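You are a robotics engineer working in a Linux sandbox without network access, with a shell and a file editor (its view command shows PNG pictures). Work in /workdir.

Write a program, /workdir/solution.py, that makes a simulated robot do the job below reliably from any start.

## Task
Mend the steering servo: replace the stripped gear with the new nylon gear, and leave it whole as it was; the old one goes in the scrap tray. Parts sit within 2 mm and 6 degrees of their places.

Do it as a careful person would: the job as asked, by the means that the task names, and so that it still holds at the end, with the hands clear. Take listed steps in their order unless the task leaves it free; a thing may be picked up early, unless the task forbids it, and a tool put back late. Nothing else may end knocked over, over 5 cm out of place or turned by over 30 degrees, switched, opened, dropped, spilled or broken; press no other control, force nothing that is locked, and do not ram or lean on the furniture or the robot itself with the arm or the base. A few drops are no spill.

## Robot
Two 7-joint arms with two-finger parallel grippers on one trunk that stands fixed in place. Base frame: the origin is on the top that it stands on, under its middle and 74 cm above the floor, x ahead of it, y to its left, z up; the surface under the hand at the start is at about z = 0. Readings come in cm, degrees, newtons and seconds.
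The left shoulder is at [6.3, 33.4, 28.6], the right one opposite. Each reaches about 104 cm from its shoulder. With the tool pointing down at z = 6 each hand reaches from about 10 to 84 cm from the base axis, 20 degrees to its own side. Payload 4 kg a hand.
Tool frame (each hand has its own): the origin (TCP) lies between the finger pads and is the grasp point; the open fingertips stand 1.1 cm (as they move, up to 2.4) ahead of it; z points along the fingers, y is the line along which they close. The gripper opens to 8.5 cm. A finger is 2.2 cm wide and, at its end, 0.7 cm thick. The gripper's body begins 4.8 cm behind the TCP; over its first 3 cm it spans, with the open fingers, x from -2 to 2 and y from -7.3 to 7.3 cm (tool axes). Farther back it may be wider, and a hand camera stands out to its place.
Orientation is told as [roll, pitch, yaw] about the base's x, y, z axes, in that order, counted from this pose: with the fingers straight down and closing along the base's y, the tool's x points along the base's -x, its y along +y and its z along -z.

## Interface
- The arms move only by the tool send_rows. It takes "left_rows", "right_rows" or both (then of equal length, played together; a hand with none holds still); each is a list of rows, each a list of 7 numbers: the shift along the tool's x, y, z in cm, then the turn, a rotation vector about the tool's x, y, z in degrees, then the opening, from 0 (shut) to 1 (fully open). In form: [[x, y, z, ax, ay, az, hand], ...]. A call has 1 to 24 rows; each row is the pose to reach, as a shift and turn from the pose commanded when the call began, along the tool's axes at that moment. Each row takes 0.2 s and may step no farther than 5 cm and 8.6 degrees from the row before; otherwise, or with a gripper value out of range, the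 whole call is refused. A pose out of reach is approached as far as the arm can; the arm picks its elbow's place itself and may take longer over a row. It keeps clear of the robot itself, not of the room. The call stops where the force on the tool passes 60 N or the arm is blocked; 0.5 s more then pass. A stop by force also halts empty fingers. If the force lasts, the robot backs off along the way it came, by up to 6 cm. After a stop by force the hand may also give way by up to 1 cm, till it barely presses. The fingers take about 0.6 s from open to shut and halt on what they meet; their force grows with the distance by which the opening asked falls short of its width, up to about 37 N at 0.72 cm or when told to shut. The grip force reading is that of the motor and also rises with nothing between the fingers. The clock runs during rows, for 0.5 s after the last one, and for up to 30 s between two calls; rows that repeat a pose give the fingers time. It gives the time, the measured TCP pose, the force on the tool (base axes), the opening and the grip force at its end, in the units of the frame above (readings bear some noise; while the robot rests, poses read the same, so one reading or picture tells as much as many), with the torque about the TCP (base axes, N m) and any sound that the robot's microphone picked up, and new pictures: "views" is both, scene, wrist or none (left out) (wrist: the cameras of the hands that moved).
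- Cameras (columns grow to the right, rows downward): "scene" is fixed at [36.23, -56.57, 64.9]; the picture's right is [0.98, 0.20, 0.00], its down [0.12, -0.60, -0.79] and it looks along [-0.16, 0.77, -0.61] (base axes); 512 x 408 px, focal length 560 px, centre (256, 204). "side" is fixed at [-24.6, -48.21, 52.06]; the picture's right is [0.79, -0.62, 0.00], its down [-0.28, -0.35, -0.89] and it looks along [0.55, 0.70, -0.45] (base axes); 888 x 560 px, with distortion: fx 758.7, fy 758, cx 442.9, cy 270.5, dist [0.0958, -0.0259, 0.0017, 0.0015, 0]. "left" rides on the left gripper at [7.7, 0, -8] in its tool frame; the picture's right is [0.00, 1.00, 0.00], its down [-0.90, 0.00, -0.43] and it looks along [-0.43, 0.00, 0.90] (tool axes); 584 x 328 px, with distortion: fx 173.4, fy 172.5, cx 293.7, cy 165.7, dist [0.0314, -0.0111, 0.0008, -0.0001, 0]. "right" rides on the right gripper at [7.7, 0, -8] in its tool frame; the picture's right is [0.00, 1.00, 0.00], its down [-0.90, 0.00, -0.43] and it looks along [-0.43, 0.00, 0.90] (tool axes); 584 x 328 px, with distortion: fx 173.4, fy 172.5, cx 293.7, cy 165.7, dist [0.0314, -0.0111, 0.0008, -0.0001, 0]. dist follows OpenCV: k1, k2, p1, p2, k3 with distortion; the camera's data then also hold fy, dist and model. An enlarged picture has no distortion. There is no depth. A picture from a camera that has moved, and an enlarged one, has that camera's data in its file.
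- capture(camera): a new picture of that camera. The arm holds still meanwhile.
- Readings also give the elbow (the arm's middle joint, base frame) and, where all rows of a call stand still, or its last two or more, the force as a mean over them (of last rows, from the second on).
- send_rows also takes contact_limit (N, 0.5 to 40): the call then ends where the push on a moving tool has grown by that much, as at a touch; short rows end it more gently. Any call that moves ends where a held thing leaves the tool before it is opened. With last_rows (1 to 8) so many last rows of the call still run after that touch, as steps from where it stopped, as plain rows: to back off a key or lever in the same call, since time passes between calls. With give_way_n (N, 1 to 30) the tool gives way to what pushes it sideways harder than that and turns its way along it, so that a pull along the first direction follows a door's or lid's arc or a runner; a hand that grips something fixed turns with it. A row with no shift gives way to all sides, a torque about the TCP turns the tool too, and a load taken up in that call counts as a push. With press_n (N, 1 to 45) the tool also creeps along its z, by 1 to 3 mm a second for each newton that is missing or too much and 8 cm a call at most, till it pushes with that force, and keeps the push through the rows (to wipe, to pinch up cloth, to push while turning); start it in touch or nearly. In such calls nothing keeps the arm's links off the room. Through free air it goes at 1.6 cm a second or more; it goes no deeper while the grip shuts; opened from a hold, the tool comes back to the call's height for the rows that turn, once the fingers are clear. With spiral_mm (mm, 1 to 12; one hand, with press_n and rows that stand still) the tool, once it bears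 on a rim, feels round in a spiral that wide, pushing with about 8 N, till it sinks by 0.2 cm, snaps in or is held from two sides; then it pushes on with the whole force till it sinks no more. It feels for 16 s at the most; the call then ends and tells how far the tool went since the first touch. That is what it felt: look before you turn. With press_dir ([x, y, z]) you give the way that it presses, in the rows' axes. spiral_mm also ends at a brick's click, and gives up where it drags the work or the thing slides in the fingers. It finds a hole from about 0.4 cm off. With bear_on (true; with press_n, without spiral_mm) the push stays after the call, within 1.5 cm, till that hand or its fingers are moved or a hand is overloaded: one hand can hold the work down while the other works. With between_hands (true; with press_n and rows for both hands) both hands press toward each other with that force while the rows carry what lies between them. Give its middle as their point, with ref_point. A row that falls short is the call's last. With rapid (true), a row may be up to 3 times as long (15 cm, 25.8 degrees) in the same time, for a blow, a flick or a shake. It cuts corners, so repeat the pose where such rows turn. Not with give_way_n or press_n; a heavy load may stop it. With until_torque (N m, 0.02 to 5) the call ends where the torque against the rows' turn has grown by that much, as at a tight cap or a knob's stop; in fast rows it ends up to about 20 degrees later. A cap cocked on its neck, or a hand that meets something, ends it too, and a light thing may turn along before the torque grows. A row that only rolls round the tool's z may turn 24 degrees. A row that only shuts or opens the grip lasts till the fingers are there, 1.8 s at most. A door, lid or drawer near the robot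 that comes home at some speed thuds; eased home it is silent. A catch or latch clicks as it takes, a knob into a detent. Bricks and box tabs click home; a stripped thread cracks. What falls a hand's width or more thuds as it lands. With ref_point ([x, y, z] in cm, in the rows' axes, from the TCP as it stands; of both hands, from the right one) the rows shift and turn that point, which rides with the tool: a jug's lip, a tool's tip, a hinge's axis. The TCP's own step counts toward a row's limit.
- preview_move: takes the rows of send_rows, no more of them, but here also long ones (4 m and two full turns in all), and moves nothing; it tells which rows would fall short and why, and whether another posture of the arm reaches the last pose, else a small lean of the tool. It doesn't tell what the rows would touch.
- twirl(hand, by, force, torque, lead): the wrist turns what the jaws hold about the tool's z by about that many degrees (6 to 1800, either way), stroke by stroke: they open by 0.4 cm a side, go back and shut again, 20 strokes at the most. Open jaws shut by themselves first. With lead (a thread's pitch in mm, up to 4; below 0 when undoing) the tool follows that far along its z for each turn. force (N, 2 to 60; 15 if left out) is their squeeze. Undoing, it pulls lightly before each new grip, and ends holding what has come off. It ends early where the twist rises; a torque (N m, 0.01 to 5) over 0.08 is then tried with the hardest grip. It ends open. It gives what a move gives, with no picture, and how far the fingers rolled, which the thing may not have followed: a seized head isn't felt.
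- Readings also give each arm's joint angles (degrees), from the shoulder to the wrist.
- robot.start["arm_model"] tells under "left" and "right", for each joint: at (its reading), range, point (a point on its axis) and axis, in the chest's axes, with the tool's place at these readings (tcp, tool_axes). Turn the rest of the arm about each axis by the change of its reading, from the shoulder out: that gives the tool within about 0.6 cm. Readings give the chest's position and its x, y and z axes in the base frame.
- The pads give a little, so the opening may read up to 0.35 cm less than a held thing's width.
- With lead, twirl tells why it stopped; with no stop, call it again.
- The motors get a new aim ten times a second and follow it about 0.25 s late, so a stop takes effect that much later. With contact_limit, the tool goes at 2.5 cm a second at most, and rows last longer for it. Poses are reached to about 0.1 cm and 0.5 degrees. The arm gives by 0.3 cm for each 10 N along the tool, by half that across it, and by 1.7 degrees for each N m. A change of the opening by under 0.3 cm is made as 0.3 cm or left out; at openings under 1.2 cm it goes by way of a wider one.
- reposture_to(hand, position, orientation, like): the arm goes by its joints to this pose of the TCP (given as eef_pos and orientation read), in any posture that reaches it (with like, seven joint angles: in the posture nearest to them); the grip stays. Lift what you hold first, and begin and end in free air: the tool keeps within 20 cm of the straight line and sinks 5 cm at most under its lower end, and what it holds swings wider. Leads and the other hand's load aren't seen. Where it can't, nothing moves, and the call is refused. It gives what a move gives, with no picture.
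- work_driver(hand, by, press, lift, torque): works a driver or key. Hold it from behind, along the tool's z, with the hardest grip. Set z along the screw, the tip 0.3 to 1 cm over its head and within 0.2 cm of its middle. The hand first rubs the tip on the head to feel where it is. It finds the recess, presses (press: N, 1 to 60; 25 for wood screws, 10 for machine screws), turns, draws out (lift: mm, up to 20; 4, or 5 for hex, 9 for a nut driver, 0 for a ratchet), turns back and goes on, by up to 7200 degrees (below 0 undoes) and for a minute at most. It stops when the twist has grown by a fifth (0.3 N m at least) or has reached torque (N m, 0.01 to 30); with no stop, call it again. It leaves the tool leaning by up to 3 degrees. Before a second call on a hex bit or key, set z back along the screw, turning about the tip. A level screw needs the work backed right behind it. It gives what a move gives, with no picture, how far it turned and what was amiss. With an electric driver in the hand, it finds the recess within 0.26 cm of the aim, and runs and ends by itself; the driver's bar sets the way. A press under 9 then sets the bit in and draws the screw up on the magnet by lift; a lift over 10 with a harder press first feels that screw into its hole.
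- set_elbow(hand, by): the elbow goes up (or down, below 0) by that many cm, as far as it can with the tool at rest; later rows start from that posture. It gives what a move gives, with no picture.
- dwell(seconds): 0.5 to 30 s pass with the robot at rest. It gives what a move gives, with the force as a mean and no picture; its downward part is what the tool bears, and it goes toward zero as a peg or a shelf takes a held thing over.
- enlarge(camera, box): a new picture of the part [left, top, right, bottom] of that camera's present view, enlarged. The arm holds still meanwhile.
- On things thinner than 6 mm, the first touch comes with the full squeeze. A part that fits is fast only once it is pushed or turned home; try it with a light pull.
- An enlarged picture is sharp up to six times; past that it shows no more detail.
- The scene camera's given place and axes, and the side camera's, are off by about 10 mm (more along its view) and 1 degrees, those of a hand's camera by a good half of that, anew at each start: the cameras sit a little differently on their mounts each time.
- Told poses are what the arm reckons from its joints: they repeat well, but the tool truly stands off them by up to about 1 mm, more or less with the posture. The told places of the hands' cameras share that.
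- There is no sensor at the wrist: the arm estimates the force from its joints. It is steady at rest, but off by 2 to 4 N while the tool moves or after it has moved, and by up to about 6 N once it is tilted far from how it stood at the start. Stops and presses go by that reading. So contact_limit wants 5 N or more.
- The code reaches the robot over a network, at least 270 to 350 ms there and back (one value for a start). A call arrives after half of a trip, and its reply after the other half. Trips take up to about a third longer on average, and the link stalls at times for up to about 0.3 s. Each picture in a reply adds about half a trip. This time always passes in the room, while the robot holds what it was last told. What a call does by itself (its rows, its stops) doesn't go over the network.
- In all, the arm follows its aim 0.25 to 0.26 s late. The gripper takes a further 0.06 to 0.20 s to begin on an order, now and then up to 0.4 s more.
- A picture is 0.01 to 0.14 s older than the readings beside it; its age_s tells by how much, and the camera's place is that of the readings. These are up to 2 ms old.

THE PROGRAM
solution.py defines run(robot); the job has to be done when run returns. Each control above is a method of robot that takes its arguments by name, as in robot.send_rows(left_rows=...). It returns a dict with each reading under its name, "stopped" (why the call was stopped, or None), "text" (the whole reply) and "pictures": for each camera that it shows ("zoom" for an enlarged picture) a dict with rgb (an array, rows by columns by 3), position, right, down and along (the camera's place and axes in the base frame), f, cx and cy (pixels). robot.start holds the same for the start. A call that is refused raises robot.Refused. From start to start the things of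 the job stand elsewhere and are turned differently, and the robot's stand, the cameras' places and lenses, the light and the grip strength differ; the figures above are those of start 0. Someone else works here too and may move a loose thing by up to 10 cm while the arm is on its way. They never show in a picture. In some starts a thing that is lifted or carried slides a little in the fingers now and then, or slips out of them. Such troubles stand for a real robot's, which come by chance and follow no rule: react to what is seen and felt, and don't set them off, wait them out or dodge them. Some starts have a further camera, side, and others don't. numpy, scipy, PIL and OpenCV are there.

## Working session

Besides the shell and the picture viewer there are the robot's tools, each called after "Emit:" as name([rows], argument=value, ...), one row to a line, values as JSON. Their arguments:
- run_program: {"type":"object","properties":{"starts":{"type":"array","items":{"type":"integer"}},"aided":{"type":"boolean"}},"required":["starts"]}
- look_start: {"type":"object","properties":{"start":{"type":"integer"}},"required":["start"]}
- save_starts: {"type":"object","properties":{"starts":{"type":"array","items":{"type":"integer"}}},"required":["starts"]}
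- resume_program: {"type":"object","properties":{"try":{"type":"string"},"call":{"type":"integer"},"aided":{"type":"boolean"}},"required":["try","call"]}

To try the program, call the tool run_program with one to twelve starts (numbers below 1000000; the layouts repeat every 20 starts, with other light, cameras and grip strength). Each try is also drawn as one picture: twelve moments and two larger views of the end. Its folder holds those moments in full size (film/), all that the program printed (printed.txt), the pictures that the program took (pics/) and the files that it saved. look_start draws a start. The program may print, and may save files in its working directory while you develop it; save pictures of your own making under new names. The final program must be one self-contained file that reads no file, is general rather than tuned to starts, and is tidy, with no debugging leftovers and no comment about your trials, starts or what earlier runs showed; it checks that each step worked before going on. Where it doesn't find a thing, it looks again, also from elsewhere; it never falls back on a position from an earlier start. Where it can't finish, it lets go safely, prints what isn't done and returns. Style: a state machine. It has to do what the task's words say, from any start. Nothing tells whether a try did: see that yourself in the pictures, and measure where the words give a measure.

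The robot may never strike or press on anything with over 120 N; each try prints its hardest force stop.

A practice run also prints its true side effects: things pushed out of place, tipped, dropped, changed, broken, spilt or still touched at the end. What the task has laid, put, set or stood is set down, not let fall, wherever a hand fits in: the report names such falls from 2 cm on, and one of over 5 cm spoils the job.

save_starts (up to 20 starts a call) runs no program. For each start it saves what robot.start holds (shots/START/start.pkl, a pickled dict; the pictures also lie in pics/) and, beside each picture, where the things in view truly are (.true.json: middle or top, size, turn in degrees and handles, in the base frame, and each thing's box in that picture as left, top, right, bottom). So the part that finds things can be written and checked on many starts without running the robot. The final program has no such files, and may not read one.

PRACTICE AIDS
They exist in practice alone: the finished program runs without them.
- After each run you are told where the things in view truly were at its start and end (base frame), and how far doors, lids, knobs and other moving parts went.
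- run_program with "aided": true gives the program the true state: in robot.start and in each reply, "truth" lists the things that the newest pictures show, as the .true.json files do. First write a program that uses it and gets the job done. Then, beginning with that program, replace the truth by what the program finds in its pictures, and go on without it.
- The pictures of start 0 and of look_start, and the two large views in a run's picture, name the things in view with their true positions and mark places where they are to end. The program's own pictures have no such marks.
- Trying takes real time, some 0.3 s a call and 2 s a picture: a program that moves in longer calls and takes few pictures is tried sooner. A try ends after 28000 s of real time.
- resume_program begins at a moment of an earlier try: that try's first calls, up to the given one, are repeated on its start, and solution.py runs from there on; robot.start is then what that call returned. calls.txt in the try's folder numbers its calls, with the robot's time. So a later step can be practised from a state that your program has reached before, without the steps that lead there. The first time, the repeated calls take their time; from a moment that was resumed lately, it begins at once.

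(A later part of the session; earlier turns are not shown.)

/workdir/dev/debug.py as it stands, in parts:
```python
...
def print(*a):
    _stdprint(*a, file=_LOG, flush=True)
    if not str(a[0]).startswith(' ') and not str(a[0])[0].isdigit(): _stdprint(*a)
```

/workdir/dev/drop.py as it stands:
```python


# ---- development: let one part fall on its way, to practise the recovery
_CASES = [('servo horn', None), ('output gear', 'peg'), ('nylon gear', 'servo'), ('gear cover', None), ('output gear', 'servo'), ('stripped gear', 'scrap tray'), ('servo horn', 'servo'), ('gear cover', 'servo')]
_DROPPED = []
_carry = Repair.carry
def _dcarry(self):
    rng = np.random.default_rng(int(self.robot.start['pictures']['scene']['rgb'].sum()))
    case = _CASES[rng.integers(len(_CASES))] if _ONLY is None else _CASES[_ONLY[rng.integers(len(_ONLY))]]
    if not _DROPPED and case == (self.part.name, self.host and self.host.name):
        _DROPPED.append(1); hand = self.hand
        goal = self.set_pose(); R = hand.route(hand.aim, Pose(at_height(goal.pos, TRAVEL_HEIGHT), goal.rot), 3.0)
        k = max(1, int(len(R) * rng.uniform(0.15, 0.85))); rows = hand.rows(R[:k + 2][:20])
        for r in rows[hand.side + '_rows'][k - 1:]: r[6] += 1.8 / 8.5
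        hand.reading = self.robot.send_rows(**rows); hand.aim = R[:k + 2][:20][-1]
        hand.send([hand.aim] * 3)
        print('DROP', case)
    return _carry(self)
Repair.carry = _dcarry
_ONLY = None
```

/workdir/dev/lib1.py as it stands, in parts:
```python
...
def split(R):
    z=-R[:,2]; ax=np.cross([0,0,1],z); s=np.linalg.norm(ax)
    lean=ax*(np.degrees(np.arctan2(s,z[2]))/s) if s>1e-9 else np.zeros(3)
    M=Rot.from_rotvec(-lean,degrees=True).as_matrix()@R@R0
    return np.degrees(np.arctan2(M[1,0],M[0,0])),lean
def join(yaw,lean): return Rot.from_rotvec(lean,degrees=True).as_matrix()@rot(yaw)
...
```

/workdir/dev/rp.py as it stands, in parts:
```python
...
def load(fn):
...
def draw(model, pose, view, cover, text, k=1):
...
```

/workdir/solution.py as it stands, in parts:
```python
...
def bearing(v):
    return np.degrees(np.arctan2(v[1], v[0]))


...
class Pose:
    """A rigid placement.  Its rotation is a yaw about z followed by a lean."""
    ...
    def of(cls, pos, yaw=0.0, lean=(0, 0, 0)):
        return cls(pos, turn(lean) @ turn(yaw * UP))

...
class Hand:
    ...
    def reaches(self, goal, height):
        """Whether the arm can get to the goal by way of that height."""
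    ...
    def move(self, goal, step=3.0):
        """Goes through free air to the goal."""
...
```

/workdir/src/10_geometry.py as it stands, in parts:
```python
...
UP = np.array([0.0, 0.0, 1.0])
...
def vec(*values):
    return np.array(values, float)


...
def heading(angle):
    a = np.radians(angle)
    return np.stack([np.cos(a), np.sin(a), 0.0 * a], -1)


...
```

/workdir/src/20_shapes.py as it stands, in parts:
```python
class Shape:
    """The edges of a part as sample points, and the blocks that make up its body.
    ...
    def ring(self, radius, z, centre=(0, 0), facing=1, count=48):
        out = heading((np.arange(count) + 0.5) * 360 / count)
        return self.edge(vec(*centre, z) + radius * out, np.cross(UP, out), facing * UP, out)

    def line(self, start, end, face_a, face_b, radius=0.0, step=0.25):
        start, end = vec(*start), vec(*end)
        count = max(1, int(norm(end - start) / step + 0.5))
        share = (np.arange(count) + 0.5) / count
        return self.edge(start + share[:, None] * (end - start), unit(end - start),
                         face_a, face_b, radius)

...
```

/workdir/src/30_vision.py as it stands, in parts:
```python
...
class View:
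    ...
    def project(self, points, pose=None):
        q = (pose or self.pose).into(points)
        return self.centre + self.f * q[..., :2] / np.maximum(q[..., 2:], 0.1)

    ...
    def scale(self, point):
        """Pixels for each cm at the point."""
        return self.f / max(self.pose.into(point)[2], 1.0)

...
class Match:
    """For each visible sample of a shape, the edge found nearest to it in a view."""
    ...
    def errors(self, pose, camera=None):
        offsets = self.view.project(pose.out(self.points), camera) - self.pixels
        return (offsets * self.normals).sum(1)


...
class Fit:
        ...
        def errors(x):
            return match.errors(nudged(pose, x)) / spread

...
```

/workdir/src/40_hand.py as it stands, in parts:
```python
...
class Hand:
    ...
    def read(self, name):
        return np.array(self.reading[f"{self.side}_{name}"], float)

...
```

View /tmp/m2.png

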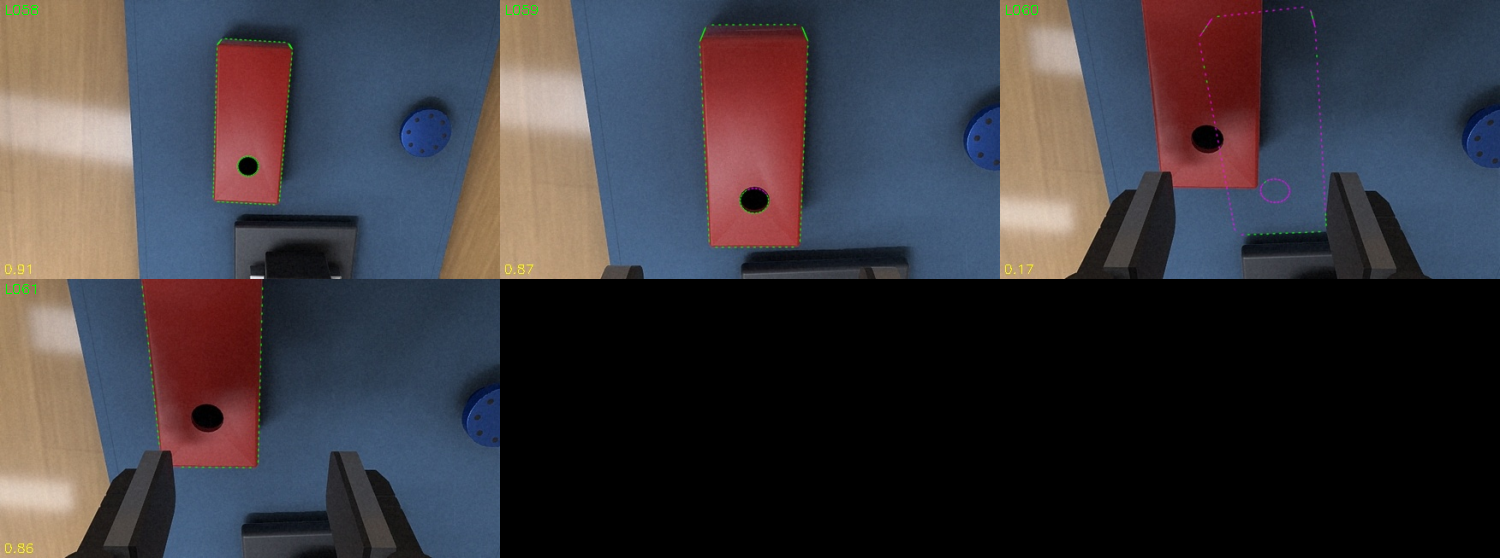

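View /workdir/runs/024_start122/film/07_509s.png

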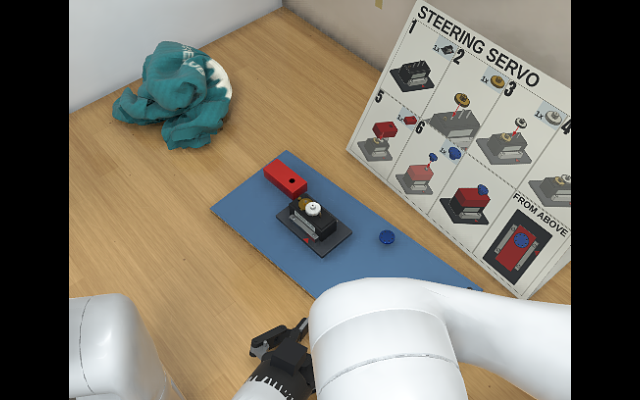

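```bash
cd /workdir && cat > /tmp/t.py <<'E'
import sys,re; sys.argv=sys.argv[:1]
exec(open('/workdir/dev/rp.py').read().split("if __name__")[0])
def prof(d,mk,vals):
    v=d['view']; pose=d['result']; out=[]
    for val in vals:
        s=mk(val); m=Match(s,pose,v,0.04,0.015)
        e=m.errors(pose) if len(m.index) else np.zeros(0)
        out.append('%.2f:%.2f'%(val,(np.abs(e)<0.8).sum()/max(m.visible,1)))
    print(' '.join(out))
def rim(w):
    s=Shape()
    half=vec(4.01-w,1.752-w,0)
    for a in range(0,360,90):
        out,along=heading(a),heading(a+90.)
        s.line(half*(out-along)+0.07*UP,half*(out+along)+0.07*UP,-UP,-UP)
    return s
for f in ('024_start120/L019','024_start121/L019'):
    prof(load('/workdir/runs/'+f+'.pkl'),rim,np.arange(0.08,0.42,0.03))
d=load('/workdir/runs/024_start119/L067.pkl')
for z in (0,0.05,0.1): prof(d,lambda r:Shape().ring(r,z,facing=-1),np.arange(0.3,0.72,0.03))
for f in ('024_start124/L041','024_start125/L041'):
    prof(load('/workdir/runs/'+f+'.pkl'),lambda r:Shape().ring(r,0,facing=-1),np.arange(0.3,0.6,0.03))
ims=[]
for f in ('024_start119/L067','024_start122/L050','024_start124/L041','024_start123/L032'):
    d=load('/workdir/runs/'+f+'.pkl'); v=d['view']; c=v.project(d['result'].out(d['model'].height/2*UP)).astype(int); r=int(2.2*v.scale(d['result'].pos))
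    im=draw(d['model'],d['result'],v,d['cover'],'',3); pad=np.pad(im,((400,400),(400,400),(0,0)))
    ims.append(cv2.resize(pad[400+3*(c[1]-r):400+3*(c[1]+r),400+3*(c[0]-r):400+3*(c[0]+r)],(380,380),interpolation=cv2.INTER_AREA))
cv2.imwrite('/tmp/m.png',np.hstack(ims)[...,::-1])
E
python /tmp/t.py
```

```text
0.08:0.42 0.11:0.49 0.14:0.48 0.17:0.18 0.20:0.04 0.23:0.10 0.26:0.30 0.29:0.55 0.32:0.38 0.35:0.38 0.38:0.01 0.41:0.04
0.08:0.42 0.11:0.67 0.14:0.52 0.17:0.05 0.20:0.00 0.23:0.02 0.26:0.71 0.29:0.86 0.32:0.54 0.35:0.01 0.38:0.00 0.41:0.06
0.30:0.04 0.33:0.15 0.36:0.40 0.39:0.40 0.42:0.46 0.45:0.21 0.48:0.00 0.51:0.00 0.54:0.00 0.57:0.00 0.60:0.04 0.63:0.60 0.66:0.56 0.69:0.31
0.30:0.02 0.33:0.25 0.36:0.33 0.39:0.27 0.42:0.29 0.45:0.29 0.48:0.00 0.51:0.00 0.54:0.00 0.57:0.00 0.60:0.21 0.63:0.52 0.66:0.29 0.69:0.38
0.30:0.08 0.33:0.31 0.36:0.25 0.39:0.21 0.42:0.21 0.45:0.31 0.48:0.15 0.51:0.00 0.54:0.00 0.57:0.00 0.60:0.33 0.63:0.38 0.66:0.23 0.69:0.42
0.30:0.12 0.33:0.58 0.36:0.27 0.39:0.27 0.42:0.25 0.45:0.00 0.48:0.08 0.51:0.08 0.54:0.15 0.57:0.19
0.30:0.00 0.33:0.71 0.36:0.62 0.39:0.06 0.42:0.08 0.45:0.04 0.48:0.12 0.51:0.02 0.54:0.04 0.57:0.10
```

View /tmp/m.png

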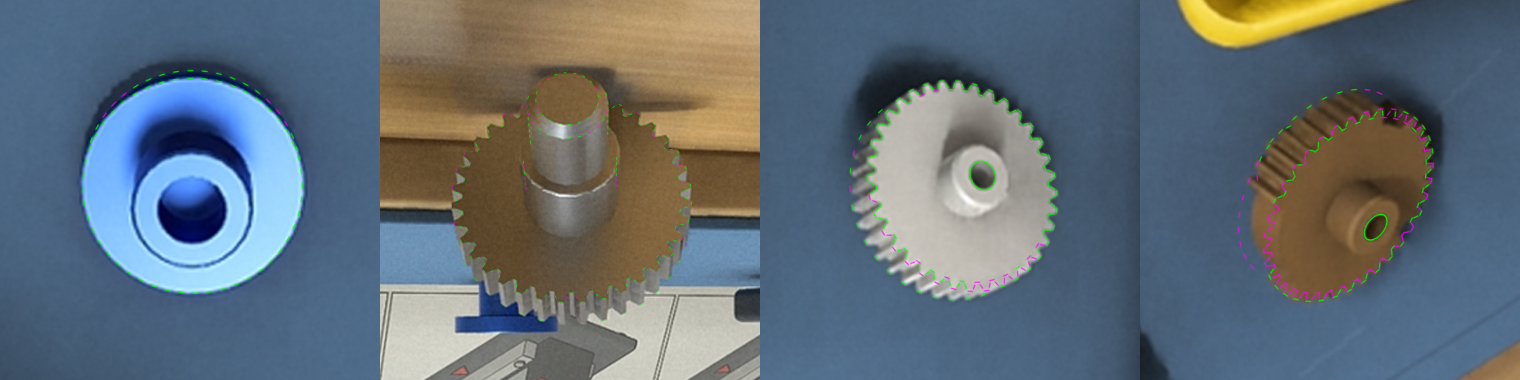

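```bash
cd /workdir && cat src/*.py > solution.py && cat >> solution.py <<'E'
def run(robot):
    hand = Hand(robot, 'right')
    hand.move(Pose.of((32, 0, 20), -130))
    for p in ((30,5),(42,18),(22,-8),(18,15)):
        p = vec(*p, 3.5); b = bearing(p - hand.shoulder)
        for lean in (35, 55):
            for cam in (0, 180):
                s = ''
                for az in range(0, 360, 30):
                    pose = Pose.of(p, b + az + cam, lean * heading(b + az + 90))
                    hand.barred = []
                    s += '+' if hand.reaches(pose, 14) else '.'
                print(p[:2], 'lean', lean, 'camera up  ' if cam == 0 else 'camera down', s)
E
```

```text
(no output)
```

Emit:
run_program(starts=[0], aided=true)

```text
start 0: the program ran to its end; ended at 69 s after 193 calls; force stops 0; side effects: none; picture: runs/025_start0/film.png
truly, at the start (base frame, cm): steering servo middle [27.2, 9.8, 4.2], turned -100.0 degrees; nylon gear middle [23.6, -11.6, 1.9], turned -4.0 degrees; gear cover middle [27.3, 10.0, 6.5], turned -100.0 degrees; blue servo horn middle [26.9, 8.1, 8.5], turned -100.0 degrees; scrap tray top [14.4, -2.9, 1.1], turned -15.0 degrees; leaflet middle [50.9, 12.0, 13.3], turned -94.0 degrees; teal club t-shirt middle [28.2, 60.2, 4.3], its own corners (two of the hem, then the upper outer ends) [[27.5, 72.7, 0.9], [29.8, 58.2, 0.2], [17.6, 69.9, 0.3], [34.4, 68.4, 0.1]], the middle of its top edge [25.3, 47.2, 1.1], 13% lying open; repair board middle [25.9, 6.4, 1.4], turned -86.0 degrees
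truly, at the end (base frame, cm): steering servo middle [27.2, 9.8, 4.2], turned -100.0 degrees; nylon gear middle [23.6, -11.6, 1.9], turned -4.0 degrees; gear cover middle [27.3, 10.0, 6.5], turned -100.0 degrees; blue servo horn middle [26.9, 8.1, 8.5], turned -100.0 degrees; scrap tray top [14.4, -2.9, 1.1], turned -15.0 degrees; repair board middle [25.9, 6.4, 1.4], turned -86.0 degrees; leaflet middle [50.9, 12.0, 13.3], turned -94.0 degrees; scrap tray middle [14.3, -2.9, 2.0], turned -15.0 degrees; teal club t-shirt middle [28.2, 60.2, 4.3], its own corners (two of the hem, then the upper outer ends) [[27.5, 72.7, 0.9], [29.8, 58.2, 0.2], [17.6, 69.9, 0.3], [34.4, 68.4, 0.1]], the middle of its top edge [25.3, 47.2, 1.1], 13% lying open
[30.  5.] lean 35 camera up   ++++++++++++
[30.  5.] lean 35 camera down ++++++++++++
[30.  5.] lean 55 camera up   .+++++.+++++
[30.  5.] lean 55 camera down .+++++.+++++
[42. 18.] lean 35 camera up   ..+++++++++.
[42. 18.] lean 35 camera down ..++++++++..
[42. 18.] lean 55 camera up   ...+++++++..
[42. 18.] lean 55 camera down ...+++++++..
[22. -8.] lean 35 camera up   +++++...++++
[22. -8.] lean 35 camera down +++++...++++
[22. -8.] lean 55 camera up   +++.+...++++
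[22. -8.] lean 55 camera down +++.+...++++
[18. 15.] lean 35 camera up   ...+++++++++
[18. 15.] lean 35 camera down ...+++++++++
[18. 15.] lean 55 camera up   ...++.+++++.
[18. 15.] lean 55 camera down ...++.+++++.
```

```bash
cd /workdir && wc -l src/*.py && cat build.sh && cat src/00_head.py src/10_geometry.py src/20_shapes.py
```

```text
   16 src/00_head.py
  141 src/10_geometry.py
   87 src/20_shapes.py
  161 src/25_models.py
  294 src/30_vision.py
  190 src/40_hand.py
  306 src/50_bench.py
  476 src/60_machine.py
 1671 total
#!/bin/bash
cd /workdir
if [ "$1" = final ]; then cat src/*.py > solution.py
elif [ "$1" = drop ]; then cat src/*.py dev/debug.py dev/drop.py > solution.py; [ -n "$2" ] && echo "_ONLY = [$2]" >> solution.py
else cat src/*.py dev/debug.py > solution.py; fi
python -c "import ast;ast.parse(open('/workdir/solution.py').read())" && wc -l solution.py
"""Mend the steering servo: swap its stripped gear for the nylon one and close it again.

Every thing is found by fitting the edges of its model to pictures from a hand camera.
A state machine then moves one part at a time, and looks after each move to see that
the part is where it should be.  Lengths are in cm, angles in degrees, forces in N.
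"""

from copy import copy
from dataclasses import dataclass
from enum import Enum, auto

import cv2
import numpy as np
from scipy.optimize import least_squares, linprog
from scipy.spatial.transform import Rotation

# ---------------------------------------------------------------------------
# Geometry
# ---------------------------------------------------------------------------

UP = np.array([0.0, 0.0, 1.0])
POINTING_DOWN = np.diag([-1.0, 1.0, -1.0])


def vec(*values):
    return np.array(values, float)


def norm(v):
    return np.linalg.norm(v, axis=-1)


def unit(v):
    return v / np.maximum(norm(v), 1e-9)[..., None]


def wrap(angle, period=360.0):
    return (angle + period / 2) % period - period / 2


def heading(angle):
    a = np.radians(angle)
    return np.stack([np.cos(a), np.sin(a), 0.0 * a], -1)


def bearing(v):
    return np.degrees(np.arctan2(v[1], v[0]))


def turn(rotation_vector):
    return Rotation.from_rotvec(rotation_vector, degrees=True).as_matrix()


def turn_vector(matrix):
    return Rotation.from_matrix(matrix).as_rotvec(degrees=True)


def at_height(point, z):
    return vec(point[0], point[1], z)


class Pose:
    """A rigid placement.  Its rotation is a yaw about z followed by a lean."""

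    def __init__(self, pos=(0, 0, 0), rot=None):
        self.pos = np.array(pos, float)
        self.rot = np.eye(3) if rot is None else rot

    @classmethod
    def of(cls, pos, yaw=0.0, lean=(0, 0, 0)):
        return cls(pos, turn(lean) @ turn(yaw * UP))

    def __matmul__(self, other):
        return Pose(self.out(other.pos), self.rot @ other.rot)

    def inverse(self):
        return Pose(-self.pos @ self.rot, self.rot.T)

    def out(self, points):
        return np.asarray(points, float) @ self.rot.T + self.pos

    def into(self, points):
        return (np.asarray(points, float) - self.pos) @ self.rot

    def shifted(self, shift):
        return Pose(self.pos + shift, self.rot)

    def spun(self, angle):
        return Pose(self.pos, self.rot @ turn(angle * UP))

    def swung(self, rotation_vector, pivot):
        rot = turn(rotation_vector)
        return Pose(pivot + rot @ (self.pos - pivot), rot @ self.rot)

    def angle_to(self, other):
        return norm(turn_vector(self.rot.T @ other.rot))

    @property
    def axis(self):
        return self.rot[:, 2]

    @property
    def tilt(self):
        return np.degrees(np.arccos(np.clip(self.axis[2], -1, 1)))

    @property
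    def lean(self):
        hinge = np.cross(UP, self.axis)
        return (unit(hinge) if norm(hinge) > 1e-8 else vec(1, 0, 0)) * self.tilt

    @property
    def yaw(self):
        return bearing((turn(-self.lean) @ self.rot)[:, 0])


class Block:
    """An upright box, or with one half width a cylinder, in some frame."""

    def __init__(self, half, low, high, centre=(0, 0)):
        self.round = np.isscalar(half)
        self.half = vec(*np.broadcast_to(half, 2), (high - low) / 2)
        self.centre = vec(*centre, (high + low) / 2)

    def shifted(self, shift):
        block = Block(self.half[0] if self.round else self.half[:2], -self.half[2], self.half[2])
        block.centre = self.centre + shift
        return block

    def corners(self):
        """Points along the rims of the bottom and of the top."""
        rim = heading(np.arange(0, 360, 15 if self.round else 45))
        rim = rim if self.round else np.round(rim)
        return self.centre + self.half * np.vstack([rim - UP, rim + UP])

    def distance(self, points):
        q = np.abs(points - self.centre)
        if self.round:
            q = np.stack([norm(q[..., :2]), q[..., 2]], -1) - self.half[1:]
        else:
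            q = q - self.half
        return norm(np.maximum(q, 0)) + np.minimum(q.max(-1), 0)

    def hides(self, points, eye):
        """Which of the lines from the points to the eye pass through the block."""
        start, way = points - self.centre, eye - points
        way = np.where(np.abs(way) < 1e-9, 1e-9, way)
        a, b = (-self.half - start) / way, (self.half - start) / way
        enter = np.maximum(np.minimum(a, b).max(-1), 0)
        leave = np.minimum(np.maximum(a, b).min(-1), 1)
        hit = enter < leave
        if self.round:
            s, w = start[:, :2], way[:, :2]
            nearest = np.minimum(np.maximum(-(s * w).sum(-1) / (w * w).sum(-1), enter), leave)
            hit &= norm(s + nearest[:, None] * w) < self.half[0]
        return hit


class Shape:
    """The edges of a part as sample points, and the blocks that make up its body.

    A sample has a point, a direction, the normals of the two faces that meet
    there, and a radius if the edge is rounded and shows only as a silhouette.
    """

    def __init__(self, *blocks):
        self.blocks = list(blocks)
        self.samples = np.zeros((0, 13))

    def plus(self, other=None, shift=(0, 0, 0)):
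        """A copy, to which another shape may be joined."""
        other = other or Shape()
        shape = Shape(*self.blocks, *(block.shifted(shift) for block in other.blocks))
        shape.samples = np.vstack([self.samples, other.samples + np.pad(shift, (0, 10))])
        return shape

    def edge(self, points, direction, face_a, face_b, radius=0.0):
        columns = np.broadcast_arrays(points, direction, face_a, face_b)
        rows = np.hstack([*columns, np.full((len(points), 1), radius)])
        self.samples = np.vstack([self.samples, rows])
        return self

    def ring(self, radius, z, centre=(0, 0), facing=1, count=48):
        out = heading((np.arange(count) + 0.5) * 360 / count)
        return self.edge(vec(*centre, z) + radius * out, np.cross(UP, out), facing * UP, out)

    def line(self, start, end, face_a, face_b, radius=0.0, step=0.25):
        start, end = vec(*start), vec(*end)
        count = max(1, int(norm(end - start) / step + 0.5))
        share = (np.arange(count) + 0.5) / count
        return self.edge(start + share[:, None] * (end - start), unit(end - start),
                         face_a, face_b, radius)

    def rod(self, radius, low, high, centre=(0, 0), step=0.1):
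        for side in (1, -1):
            ends = [(*centre, low), (*centre, high)][::side]
            self.line(*ends, np.zeros(3), np.zeros(3), radius, step)
        return self

    def teeth(self, count, root, tip, z, facing=1, widths=(0.25, 0.25), phase=0.0, centre=(0, 0)):
        """The outline of a toothed face; from behind, only the tips of the teeth show."""
        land, gap = widths[0] / 2, widths[1] / 2
        share = vec(gap - 0.5, -land, land, 0.5 - gap, 0.5 + gap)
        angles = (np.arange(count)[:, None] + share) * 360 / count + phase
        corners = heading(angles) * vec(root, tip, tip, root, root)[:, None] + vec(*centre, z)
        for k in range(4):
            along = unit(corners[:, k + 1] - corners[:, k])
            flank = np.cross(along, UP) if k == 1 else facing * UP
            self.edge((corners[:, k] + corners[:, k + 1]) / 2, along, facing * UP, flank)
        return self

    def box(self, half, low, high, radius, centre=(0, 0), step=0.25, foot=True):
        """A box whose top and upright edges are rounded."""
        middle = vec(*centre, 0)
        reach = vec(*half, 0) - radius * vec(1, 1, 0)
        for angle in range(0, 360, 90):
            out, along = heading(angle), heading(angle + 90.0)
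            start, end = middle + reach * (out - along), middle + reach * (out + along)
            top, rim = (high - radius) * UP, low * UP + radius * out
            self.line(start + top, end + top, UP, out, radius, step)
            if foot:
                self.line(start + rim, end + rim, -UP, out, 0.0, step)
                self.line(end + low * UP, end + top, out, along, radius, step)
        return self

    def seen(self, pose, view, cover=()):
        """The visible samples: their points and directions in the part's frame."""
        point, direction, face_a, face_b = (self.samples[:, k:k + 3] for k in (0, 3, 6, 9))
        radius = self.samples[:, 12]
        eye = pose.into(view.pose.pos)
        ray = unit(eye - point)
        front_a, front_b = (ray * face_a).sum(1) > 0.02, (ray * face_b).sum(1) > 0.02
        rod = norm(face_a) == 0
        shows = np.where(radius > 0, (front_a != front_b) | rod, front_a | front_b)
        across = unit(np.cross(direction, ray))
        side = np.where((across * (face_a + face_b)).sum(1) < 0, -1.0, 1.0)
        point = point + (radius * side)[:, None] * across
        index = np.flatnonzero(shows)
        point, direction, ray = point[index], direction[index], ray[index]
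        keep = view.clear(pose.out(point), cover)
        for block in self.blocks:
            keep &= ~block.hides(point + 0.06 * ray, eye)
        return point[keep], direction[keep], index[keep]
```

```bash
cd /workdir && cat src/25_models.py
```

```text
# ---------------------------------------------------------------------------
# The things of the job.  Each model has its origin at its foot, with z up.
# ---------------------------------------------------------------------------

BOARD_TOP = 1.1
BOARD_HALF = vec(22.0, 9.5)
BOARD_COLOUR = (99, 130, 158)
PIN_SPACING = 1.7
DECK = 4.4
BRASS_GEAR = vec(-PIN_SPACING, 0, DECK + 0.2)
PEG_SHOULDER = 0.5
PEG_ENTRY = 1.0
TRAY_FLOOR = 0.4
TRAY_RIM = vec(4.11, 3.36, 0)


@dataclass
class Model:
    plain: Shape        # the edges that look the same however a round thing is spun
    outline: Shape      # these and smooth stand-ins for the teeth, for the coarse search
    detail: Shape       # all edges
    colour: tuple
    period: float = 360.0       # the spin after which it looks the same
    tilts: tuple = (0.0,)       # the tilts at which it can lie

    def __post_init__(self):
        self.blocks = self.plain.blocks
        self.corners = np.vstack([block.corners() for block in self.blocks])
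        self.core = np.vstack([(3 * block.corners() + block.centre) / 4 for block in self.blocks])
        self.radius = norm(self.corners[:, :2]).max()
        self.height = self.corners[:, 2].max()
        self.round = self.period < 90

    def resting(self, pose, support):
        """The pose, raised or lowered till the thing touches a surface of that height."""
        return pose.shifted((support - pose.out(self.corners)[:, 2].min()) * UP)


@dataclass
class Handling:
    seat: np.ndarray    # its foot's place in the servo
    entry: float        # how far above that it comes free
    grip: float         # the height at which it is gripped
    depth: float        # how far the fingertips reach past that
    width: float
    pitch: float        # it fits its seat at spins this far apart
    alike: float = 360.0    # and is as it was at spins this far apart
    snaps: bool = False


def wheel(shape, low, high, centre=(0, 0), phase=0.0):
    for z, facing in ((high, 1), (low, -1)):
        shape.teeth(36, 1.15, 1.258, z, facing, (0.27, 0.18), phase, centre)
    return shape


def pinion(shape, z, centre=(0, 0), phase=0.0):
    return shape.teeth(12, 0.388, 0.494, z, 1, (0.28, 0.23), phase, centre)


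def gear_model(colour):
    low, high, top = 0.467, 0.943, 1.6
    plain = Shape(Block(0.45, 0, low), Block(1.14, low, high), Block(0.4, high, top))
    plain.ring(0.165, top, count=20).ring(0.165, 0, facing=-1, count=20)
    outline = plain.plus().ring(1.2, high).ring(1.22, low, facing=-1).ring(0.44, top, count=20)
    detail = pinion(wheel(plain.plus(), low, high), top, phase=-2.5)
    return Model(plain, outline, detail, colour, 30.0, (0.0, 34.0, 137.0, 180.0))


def output_gear_model():
    low, high, collar, top = 1.03, 1.53, 2.32, 3.25
    plain = Shape(Block(0.45, 0, collar), Block(1.14, low, high), Block(0.36, collar, top - 0.02))
    plain.rod(0.467, 1.65, 2.25).rod(0.379, 2.5, 3.1)
    plain.ring(0.379, top - 0.097, count=24).ring(0.292, top, count=20)
    outline = plain.plus().ring(1.2, high).ring(1.22, low, facing=-1)
    return Model(plain, outline, wheel(plain.plus(), low, high), (170, 165, 160), 10.0,
                 (0.0, 57.0, 114.0))


def horn_model():
    low, top = 0.835, 1.25
    plain = Shape(Block(0.55, 0, low), Block(1.27, low, top))
    plain.ring(1.293, top).ring(1.293, low, facing=-1)
    detail = plain.plus()
    for angle in range(0, 360, 45):
        detail.ring(0.115, top, 0.954 * heading(angle)[:2], count=8)
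    return Model(plain, plain, detail, (48, 81, 148), 45.0, (0.0, 50.0, 180.0))


def cover_model():
    top = 2.47
    shape = Shape(Block((3.92, 1.66), 0, top - 0.06))
    shape.box((4.01, 1.752), 0.07, top, 0.16).ring(0.52, top, (1.9, 0), count=24)
    return Model(shape, shape, shape, (168, 55, 52), 360.0, (0.0, 90.0, -90.0, 180.0))


def servo_model():
    plate, clamp, brass = 1.0, 2.145, BRASS_GEAR[:2]
    plain = Shape(Block((5.7, 3.5), 0, plate - 0.05), Block((3.95, 1.7), 0, 4.1, (-0.2, 0)),
                  Block((3.7, 1.5), 0, DECK, (-0.2, 0)), Block(1.14, DECK, 4.72, brass),
                  Block(0.42, DECK, 5.3, brass), Block((3.15, 2.6), 0, clamp - 0.05))
    plain.box((5.8, 3.6), 0, plate, 0.15, foot=False)
    for side in (1, -1):
        plain.box((3.215, 0.43), plate, clamp, 0.05, (0, 2.215 * side), foot=False)
        plain.line((1.71 + 0.59 * side, -3.5, plate), (1.71, -2.7, plate), UP, UP, step=0.12)
        for end in (1, -1):
            plain.ring(0.31, 2.28, (2.4 * end, 2.2 * side), count=12)
    outline = plain.plus().ring(1.2, 4.736, brass)
    teeth = pinion(wheel(Shape(), DECK, 4.736, brass, 3.8), 5.325, brass, 11.4)
    teeth.teeth(9, 0.222, 0.32, 4.83, 1, (0.28, 0.23), 14.9, (-3.268, 0))
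    teeth.samples = teeth.samples[::3]
    return Model(plain, outline, plain.plus(teeth), (70, 70, 70))


def peg_model():
    shape = Shape(Block(0.98, 0, PEG_SHOULDER - 0.02), Block(0.13, 0, PEG_SHOULDER + PEG_ENTRY))
    shape.ring(1.02, PEG_SHOULDER).ring(1.05, 0, facing=-1).rod(0.145, 0.7, 1.3)
    return Model(shape, shape, shape, (202, 164, 116), 0.0)


def tray_model():
    top = 2.6
    shape = Shape(Block((3.7, 2.95), 0.1, TRAY_FLOOR - 0.05))
    for angle in range(0, 360, 90):
        out, along = heading(angle), heading(angle + 90.0)
        middle, reach = TRAY_RIM * out, (TRAY_RIM - 0.5) * along
        wall = np.abs(0.12 * out + (TRAY_RIM - 0.15) * along)
        shape.blocks.append(Block(wall[:2], 1.2, top - 0.1, middle[:2]))
        for inset, z, face, radius in ((0.0, top - 0.16, UP, 0.16), (0.19, 0.2, -UP, 0.2)):
            centre = middle - inset * out + z * UP
            shape.line(centre - reach, centre + reach, face, out, radius)
    return Model(shape, shape, shape, (236, 200, 53), 180.0)


class Thing:
    """Something on the bench, with what it sits on and where; without a place it is lost."""

    def __init__(self, name, model, handling=None):
        self.name, self.model, self.handling = name, model, handling
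        self.home = handling and Pose(handling.seat)
        self.host = self.place = self.last_seen = None

    @property
    def pose(self):
        if self.host is None or self.place is None:
            return self.place
        return self.host.pose and self.host.pose @ self.place

    @property
    def middle(self):
        return self.pose.out(self.model.height / 2 * UP)

    def lose(self):
        self.last_seen = self.middle if self.pose else self.last_seen
        self.host = self.place = None

    def put(self, pose, host=None):
        self.host = host
        self.place = host.pose.inverse() @ pose if host else pose
```

```bash
cd /workdir && cat src/40_hand.py
```

```text
# ---------------------------------------------------------------------------
# The hands.  A hand's frame is that of its tool, turned so that z points up.
# ---------------------------------------------------------------------------

FULL_OPENING = 8.5
WRIST_HEIGHT = 31.0
TOUCH = 6.0


class Setback(Exception):
    """A step did not work as meant; the job goes on from what is known now."""


class Shortfall(Setback):
    """A hand did not get where it was sent."""


def fingertip(opening):
    """How far the fingertips stand ahead of the TCP."""
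    return np.sqrt(32.7 - (opening / 2 - 0.6) ** 2) - 3.3


def finger_blocks(opening):
    tip, half = -fingertip(opening), opening / 2
    blocks = [Block((2.2, 7.0), 4.8, 9.0)]
    for side in (1, -1):
        blocks += [Block((1.1, 0.37), tip, tip + 3.8, (0, side * (half + 0.35))),
                   Block((0.8, 0.45), tip + 0.8, tip + 3.8, (0, side * (half + 1.15))),
                   Block((1.5, 1.8), tip + 3.8, 4.8, (0, side * (half + 1.9)))]
    return blocks


def hand_points(*openings):
    """Points on the fingers at these openings, on the camera and on the wrist."""
    blocks = [Block((2.2, 2.5), 6.5, 11.0, (-7.7, 0)), Block(5.0, 9.0, WRIST_HEIGHT)]
    for opening in openings:
        blocks += finger_blocks(opening)
    return np.vstack([block.corners() for block in blocks])


class Hand:
    def __init__(self, robot, side):
        self.robot, self.side = robot, side
        self.reading = robot.start
        self.shoulder = vec(*robot.start["chest position"]) + robot.start["arm_model"][side]["point"][1]
        self.lens = View(robot.start["pictures"][side])
        self.camera = self.pose.inverse() @ self.lens.told
        self.mount = Pose()
        self.calibrated = False
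        self.aim = self.pose
        self.asked = FULL_OPENING
        self.barred = []        # poses that proved to be out of reach
        self.sounds = ""

    def read(self, name):
        return np.array(self.reading[f"{self.side}_{name}"], float)

    @property
    def pose(self):
        rotation = Rotation.from_euler("xyz", self.read("orientation"), degrees=True)
        return Pose(self.read("eef_pos"), rotation.as_matrix())

    @property
    def opening(self):
        return float(self.read("grip_width"))

    @property
    def load(self):
        return -self.read("contact_force")[2]

    def twist(self, pose):
        """How far the wrist is rolled from the middle of its range."""
        return wrap(pose.yaw - bearing(pose.pos - self.shoulder) + 180)

    def strain(self, pose):
        """A cost that grows toward the ends of the arm's reach."""
        span = norm(pose.out(WRIST_HEIGHT * UP) - self.shoulder)
        return (0.7 * max(29 - span, 0, span - 70) + max(abs(self.twist(pose)) - 125, 0) / 8
                + pose.tilt / 10)

    def route(self, start, goal, step, turn_step=8.0):
        """Poses from start to goal that swing round the shoulder and keep the wrist in range."""
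        twists = [self.twist(start), self.twist(goal)]
        if start is self.aim:
            roll = self.read("joint angles")[6] * (1 if self.side == "right" else -1)
            twists[0] = roll + wrap(twists[0] - roll)
        if abs(twists[1] - twists[0]) > 345:
            twists[1] = twists[0] + wrap(twists[1] - twists[0])
        ends = [vec(norm((pose.pos - self.shoulder)[:2]), bearing(pose.pos - self.shoulder),
                    pose.pos[2], twist, *pose.lean) for pose, twist in zip((start, goal), twists)]
        change = ends[1] - ends[0]
        length = norm(vec(change[0], np.radians(change[1]) * max(ends[0][0], ends[1][0]), change[2]))
        turning = abs(change[1] + change[3]) + norm(change[4:])
        count = int(max(length / step, turning / turn_step)) + 1
        return [Pose.of(at_height(self.shoulder + radius * heading(azimuth), z),
                        azimuth + twist - 180, lean)
                for radius, azimuth, z, twist, *lean in np.linspace(*ends, count + 1)[1:]]

    def rows(self, poses):
        steps = [self.aim.inverse() @ pose for pose in poses]
        rows = [[*POINTING_DOWN @ step.pos, *POINTING_DOWN @ turn_vector(step.rot),
                 self.asked / FULL_OPENING] for step in steps]
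        return {f"{self.side}_rows": np.array(rows).tolist()}

    def reaches(self, goal, height):
        """Whether the arm can get to the goal by way of that height."""
        if any(norm(goal.pos - pose.pos) < 1.5 and goal.angle_to(pose) < 12 for pose in self.barred):
            return False
        above = Pose(at_height(goal.pos, max(goal.pos[2], height)), goal.rot)
        rows = self.rows([*self.route(self.aim, above, 12.0, 40.0), goal])
        if "every row is in reach" in self.robot.preview_move(**rows)["text"]:
            return True
        self.barred.append(goal)
        return False

    def send(self, poses, **options):
        """Plays the poses; says whether the call ran to its end."""
        for first in range(0, len(poses), 20):
            chunk = poses[first:first + 20]
            self.reading = self.robot.send_rows(**self.rows(chunk), **options)
            self.sounds += "".join(line for line in self.reading["text"].splitlines() if "heard" in line)
            self.aim = chunk[-1]
            if self.reading["stopped"] or norm(self.pose.pos - self.aim.pos) > 1.5:
                self.aim = self.pose
                if "left the tool" in (self.reading["stopped"] or ""):
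                    raise Setback(f"something slipped out of the {self.side} hand")
                return False
        return True

    def move(self, goal, step=3.0):
        """Goes through free air to the goal."""
        for _ in range(2):
            if not self.send([*self.route(self.aim, goal, step), goal]):
                break
            miss = np.r_[self.pose.pos - goal.pos, turn_vector(self.pose.rot @ goal.rot.T)]
            if norm(miss[:3]) < 0.3 and norm(miss[3:]) < 1.5:
                self.aim = nudged(goal, 0.3 * miss)
                return
            self.aim = self.pose
        raise Shortfall(f"the {self.side} hand did not get where it was sent")

    def rise(self, height, step=3.0):
        if self.aim.pos[2] < height - 0.3:
            self.move(Pose(at_height(self.aim.pos, height), self.aim.rot), step)

    def travel(self, goal, height):
        """Goes to the goal, crossing the bench no lower than that height."""
        self.rise(height)
        if goal.pos[2] < height:
            self.move(Pose(at_height(goal.pos, height), goal.rot))
        self.move(goal)

    def sink(self, depth, step, limit=TOUCH):
        """Goes straight down by that much, or till it touches; says whether it touched."""
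        start, count = self.aim, int(depth / step) + 1
        poses = [start.shifted(-drop * UP) for drop in np.linspace(0, depth, count + 1)[1:]]
        if self.send(poses, contact_limit=limit):
            return False
        self.aim = Pose(at_height(start.pos, self.pose.pos[2]), start.rot)
        return True

    def press(self, force, slide=(0, 0, 0), **options):
        """Pushes down with that force, and may slide sideways; the push stays till it eases off."""
        shares = np.minimum(np.arange(1, 9) / 5, 1)
        self.send([self.aim.shifted(share * vec(*slide)) for share in shares], press_n=force, **options)

    def ease_off(self):
        self.press(2)
        self.aim = Pose(self.pose.pos, self.aim.rot)

    def jaws(self, opening):
        opening = float(np.clip(opening, 0, FULL_OPENING))
        if abs(opening - self.asked) > 0.05:
            self.asked = opening
            self.send([self.aim])

    def look(self, point=None, radius=None):
        """An enlarged picture of what lies within the radius of the point, or the whole view."""
        middle, half = self.lens.size / 2, self.lens.size / 2
        if point is not None:
            camera = self.pose @ self.camera @ self.mount
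            distance = norm(point - camera.pos)
            depth = max(camera.into(point)[2], 1.0)
            half = half * np.clip(self.lens.f * radius * distance / depth ** 2 / half[1], 1 / 6, 1)
            middle = np.clip(self.lens.project(point, camera), half, self.lens.size - half)
        box = np.round([*middle - half, *middle + half]).astype(int).tolist()
        picture = self.robot.enlarge(camera=self.side, box=box)["pictures"]["zoom"]
        return View(picture, self.mount, [(self.pose, finger_blocks(self.opening))])
```

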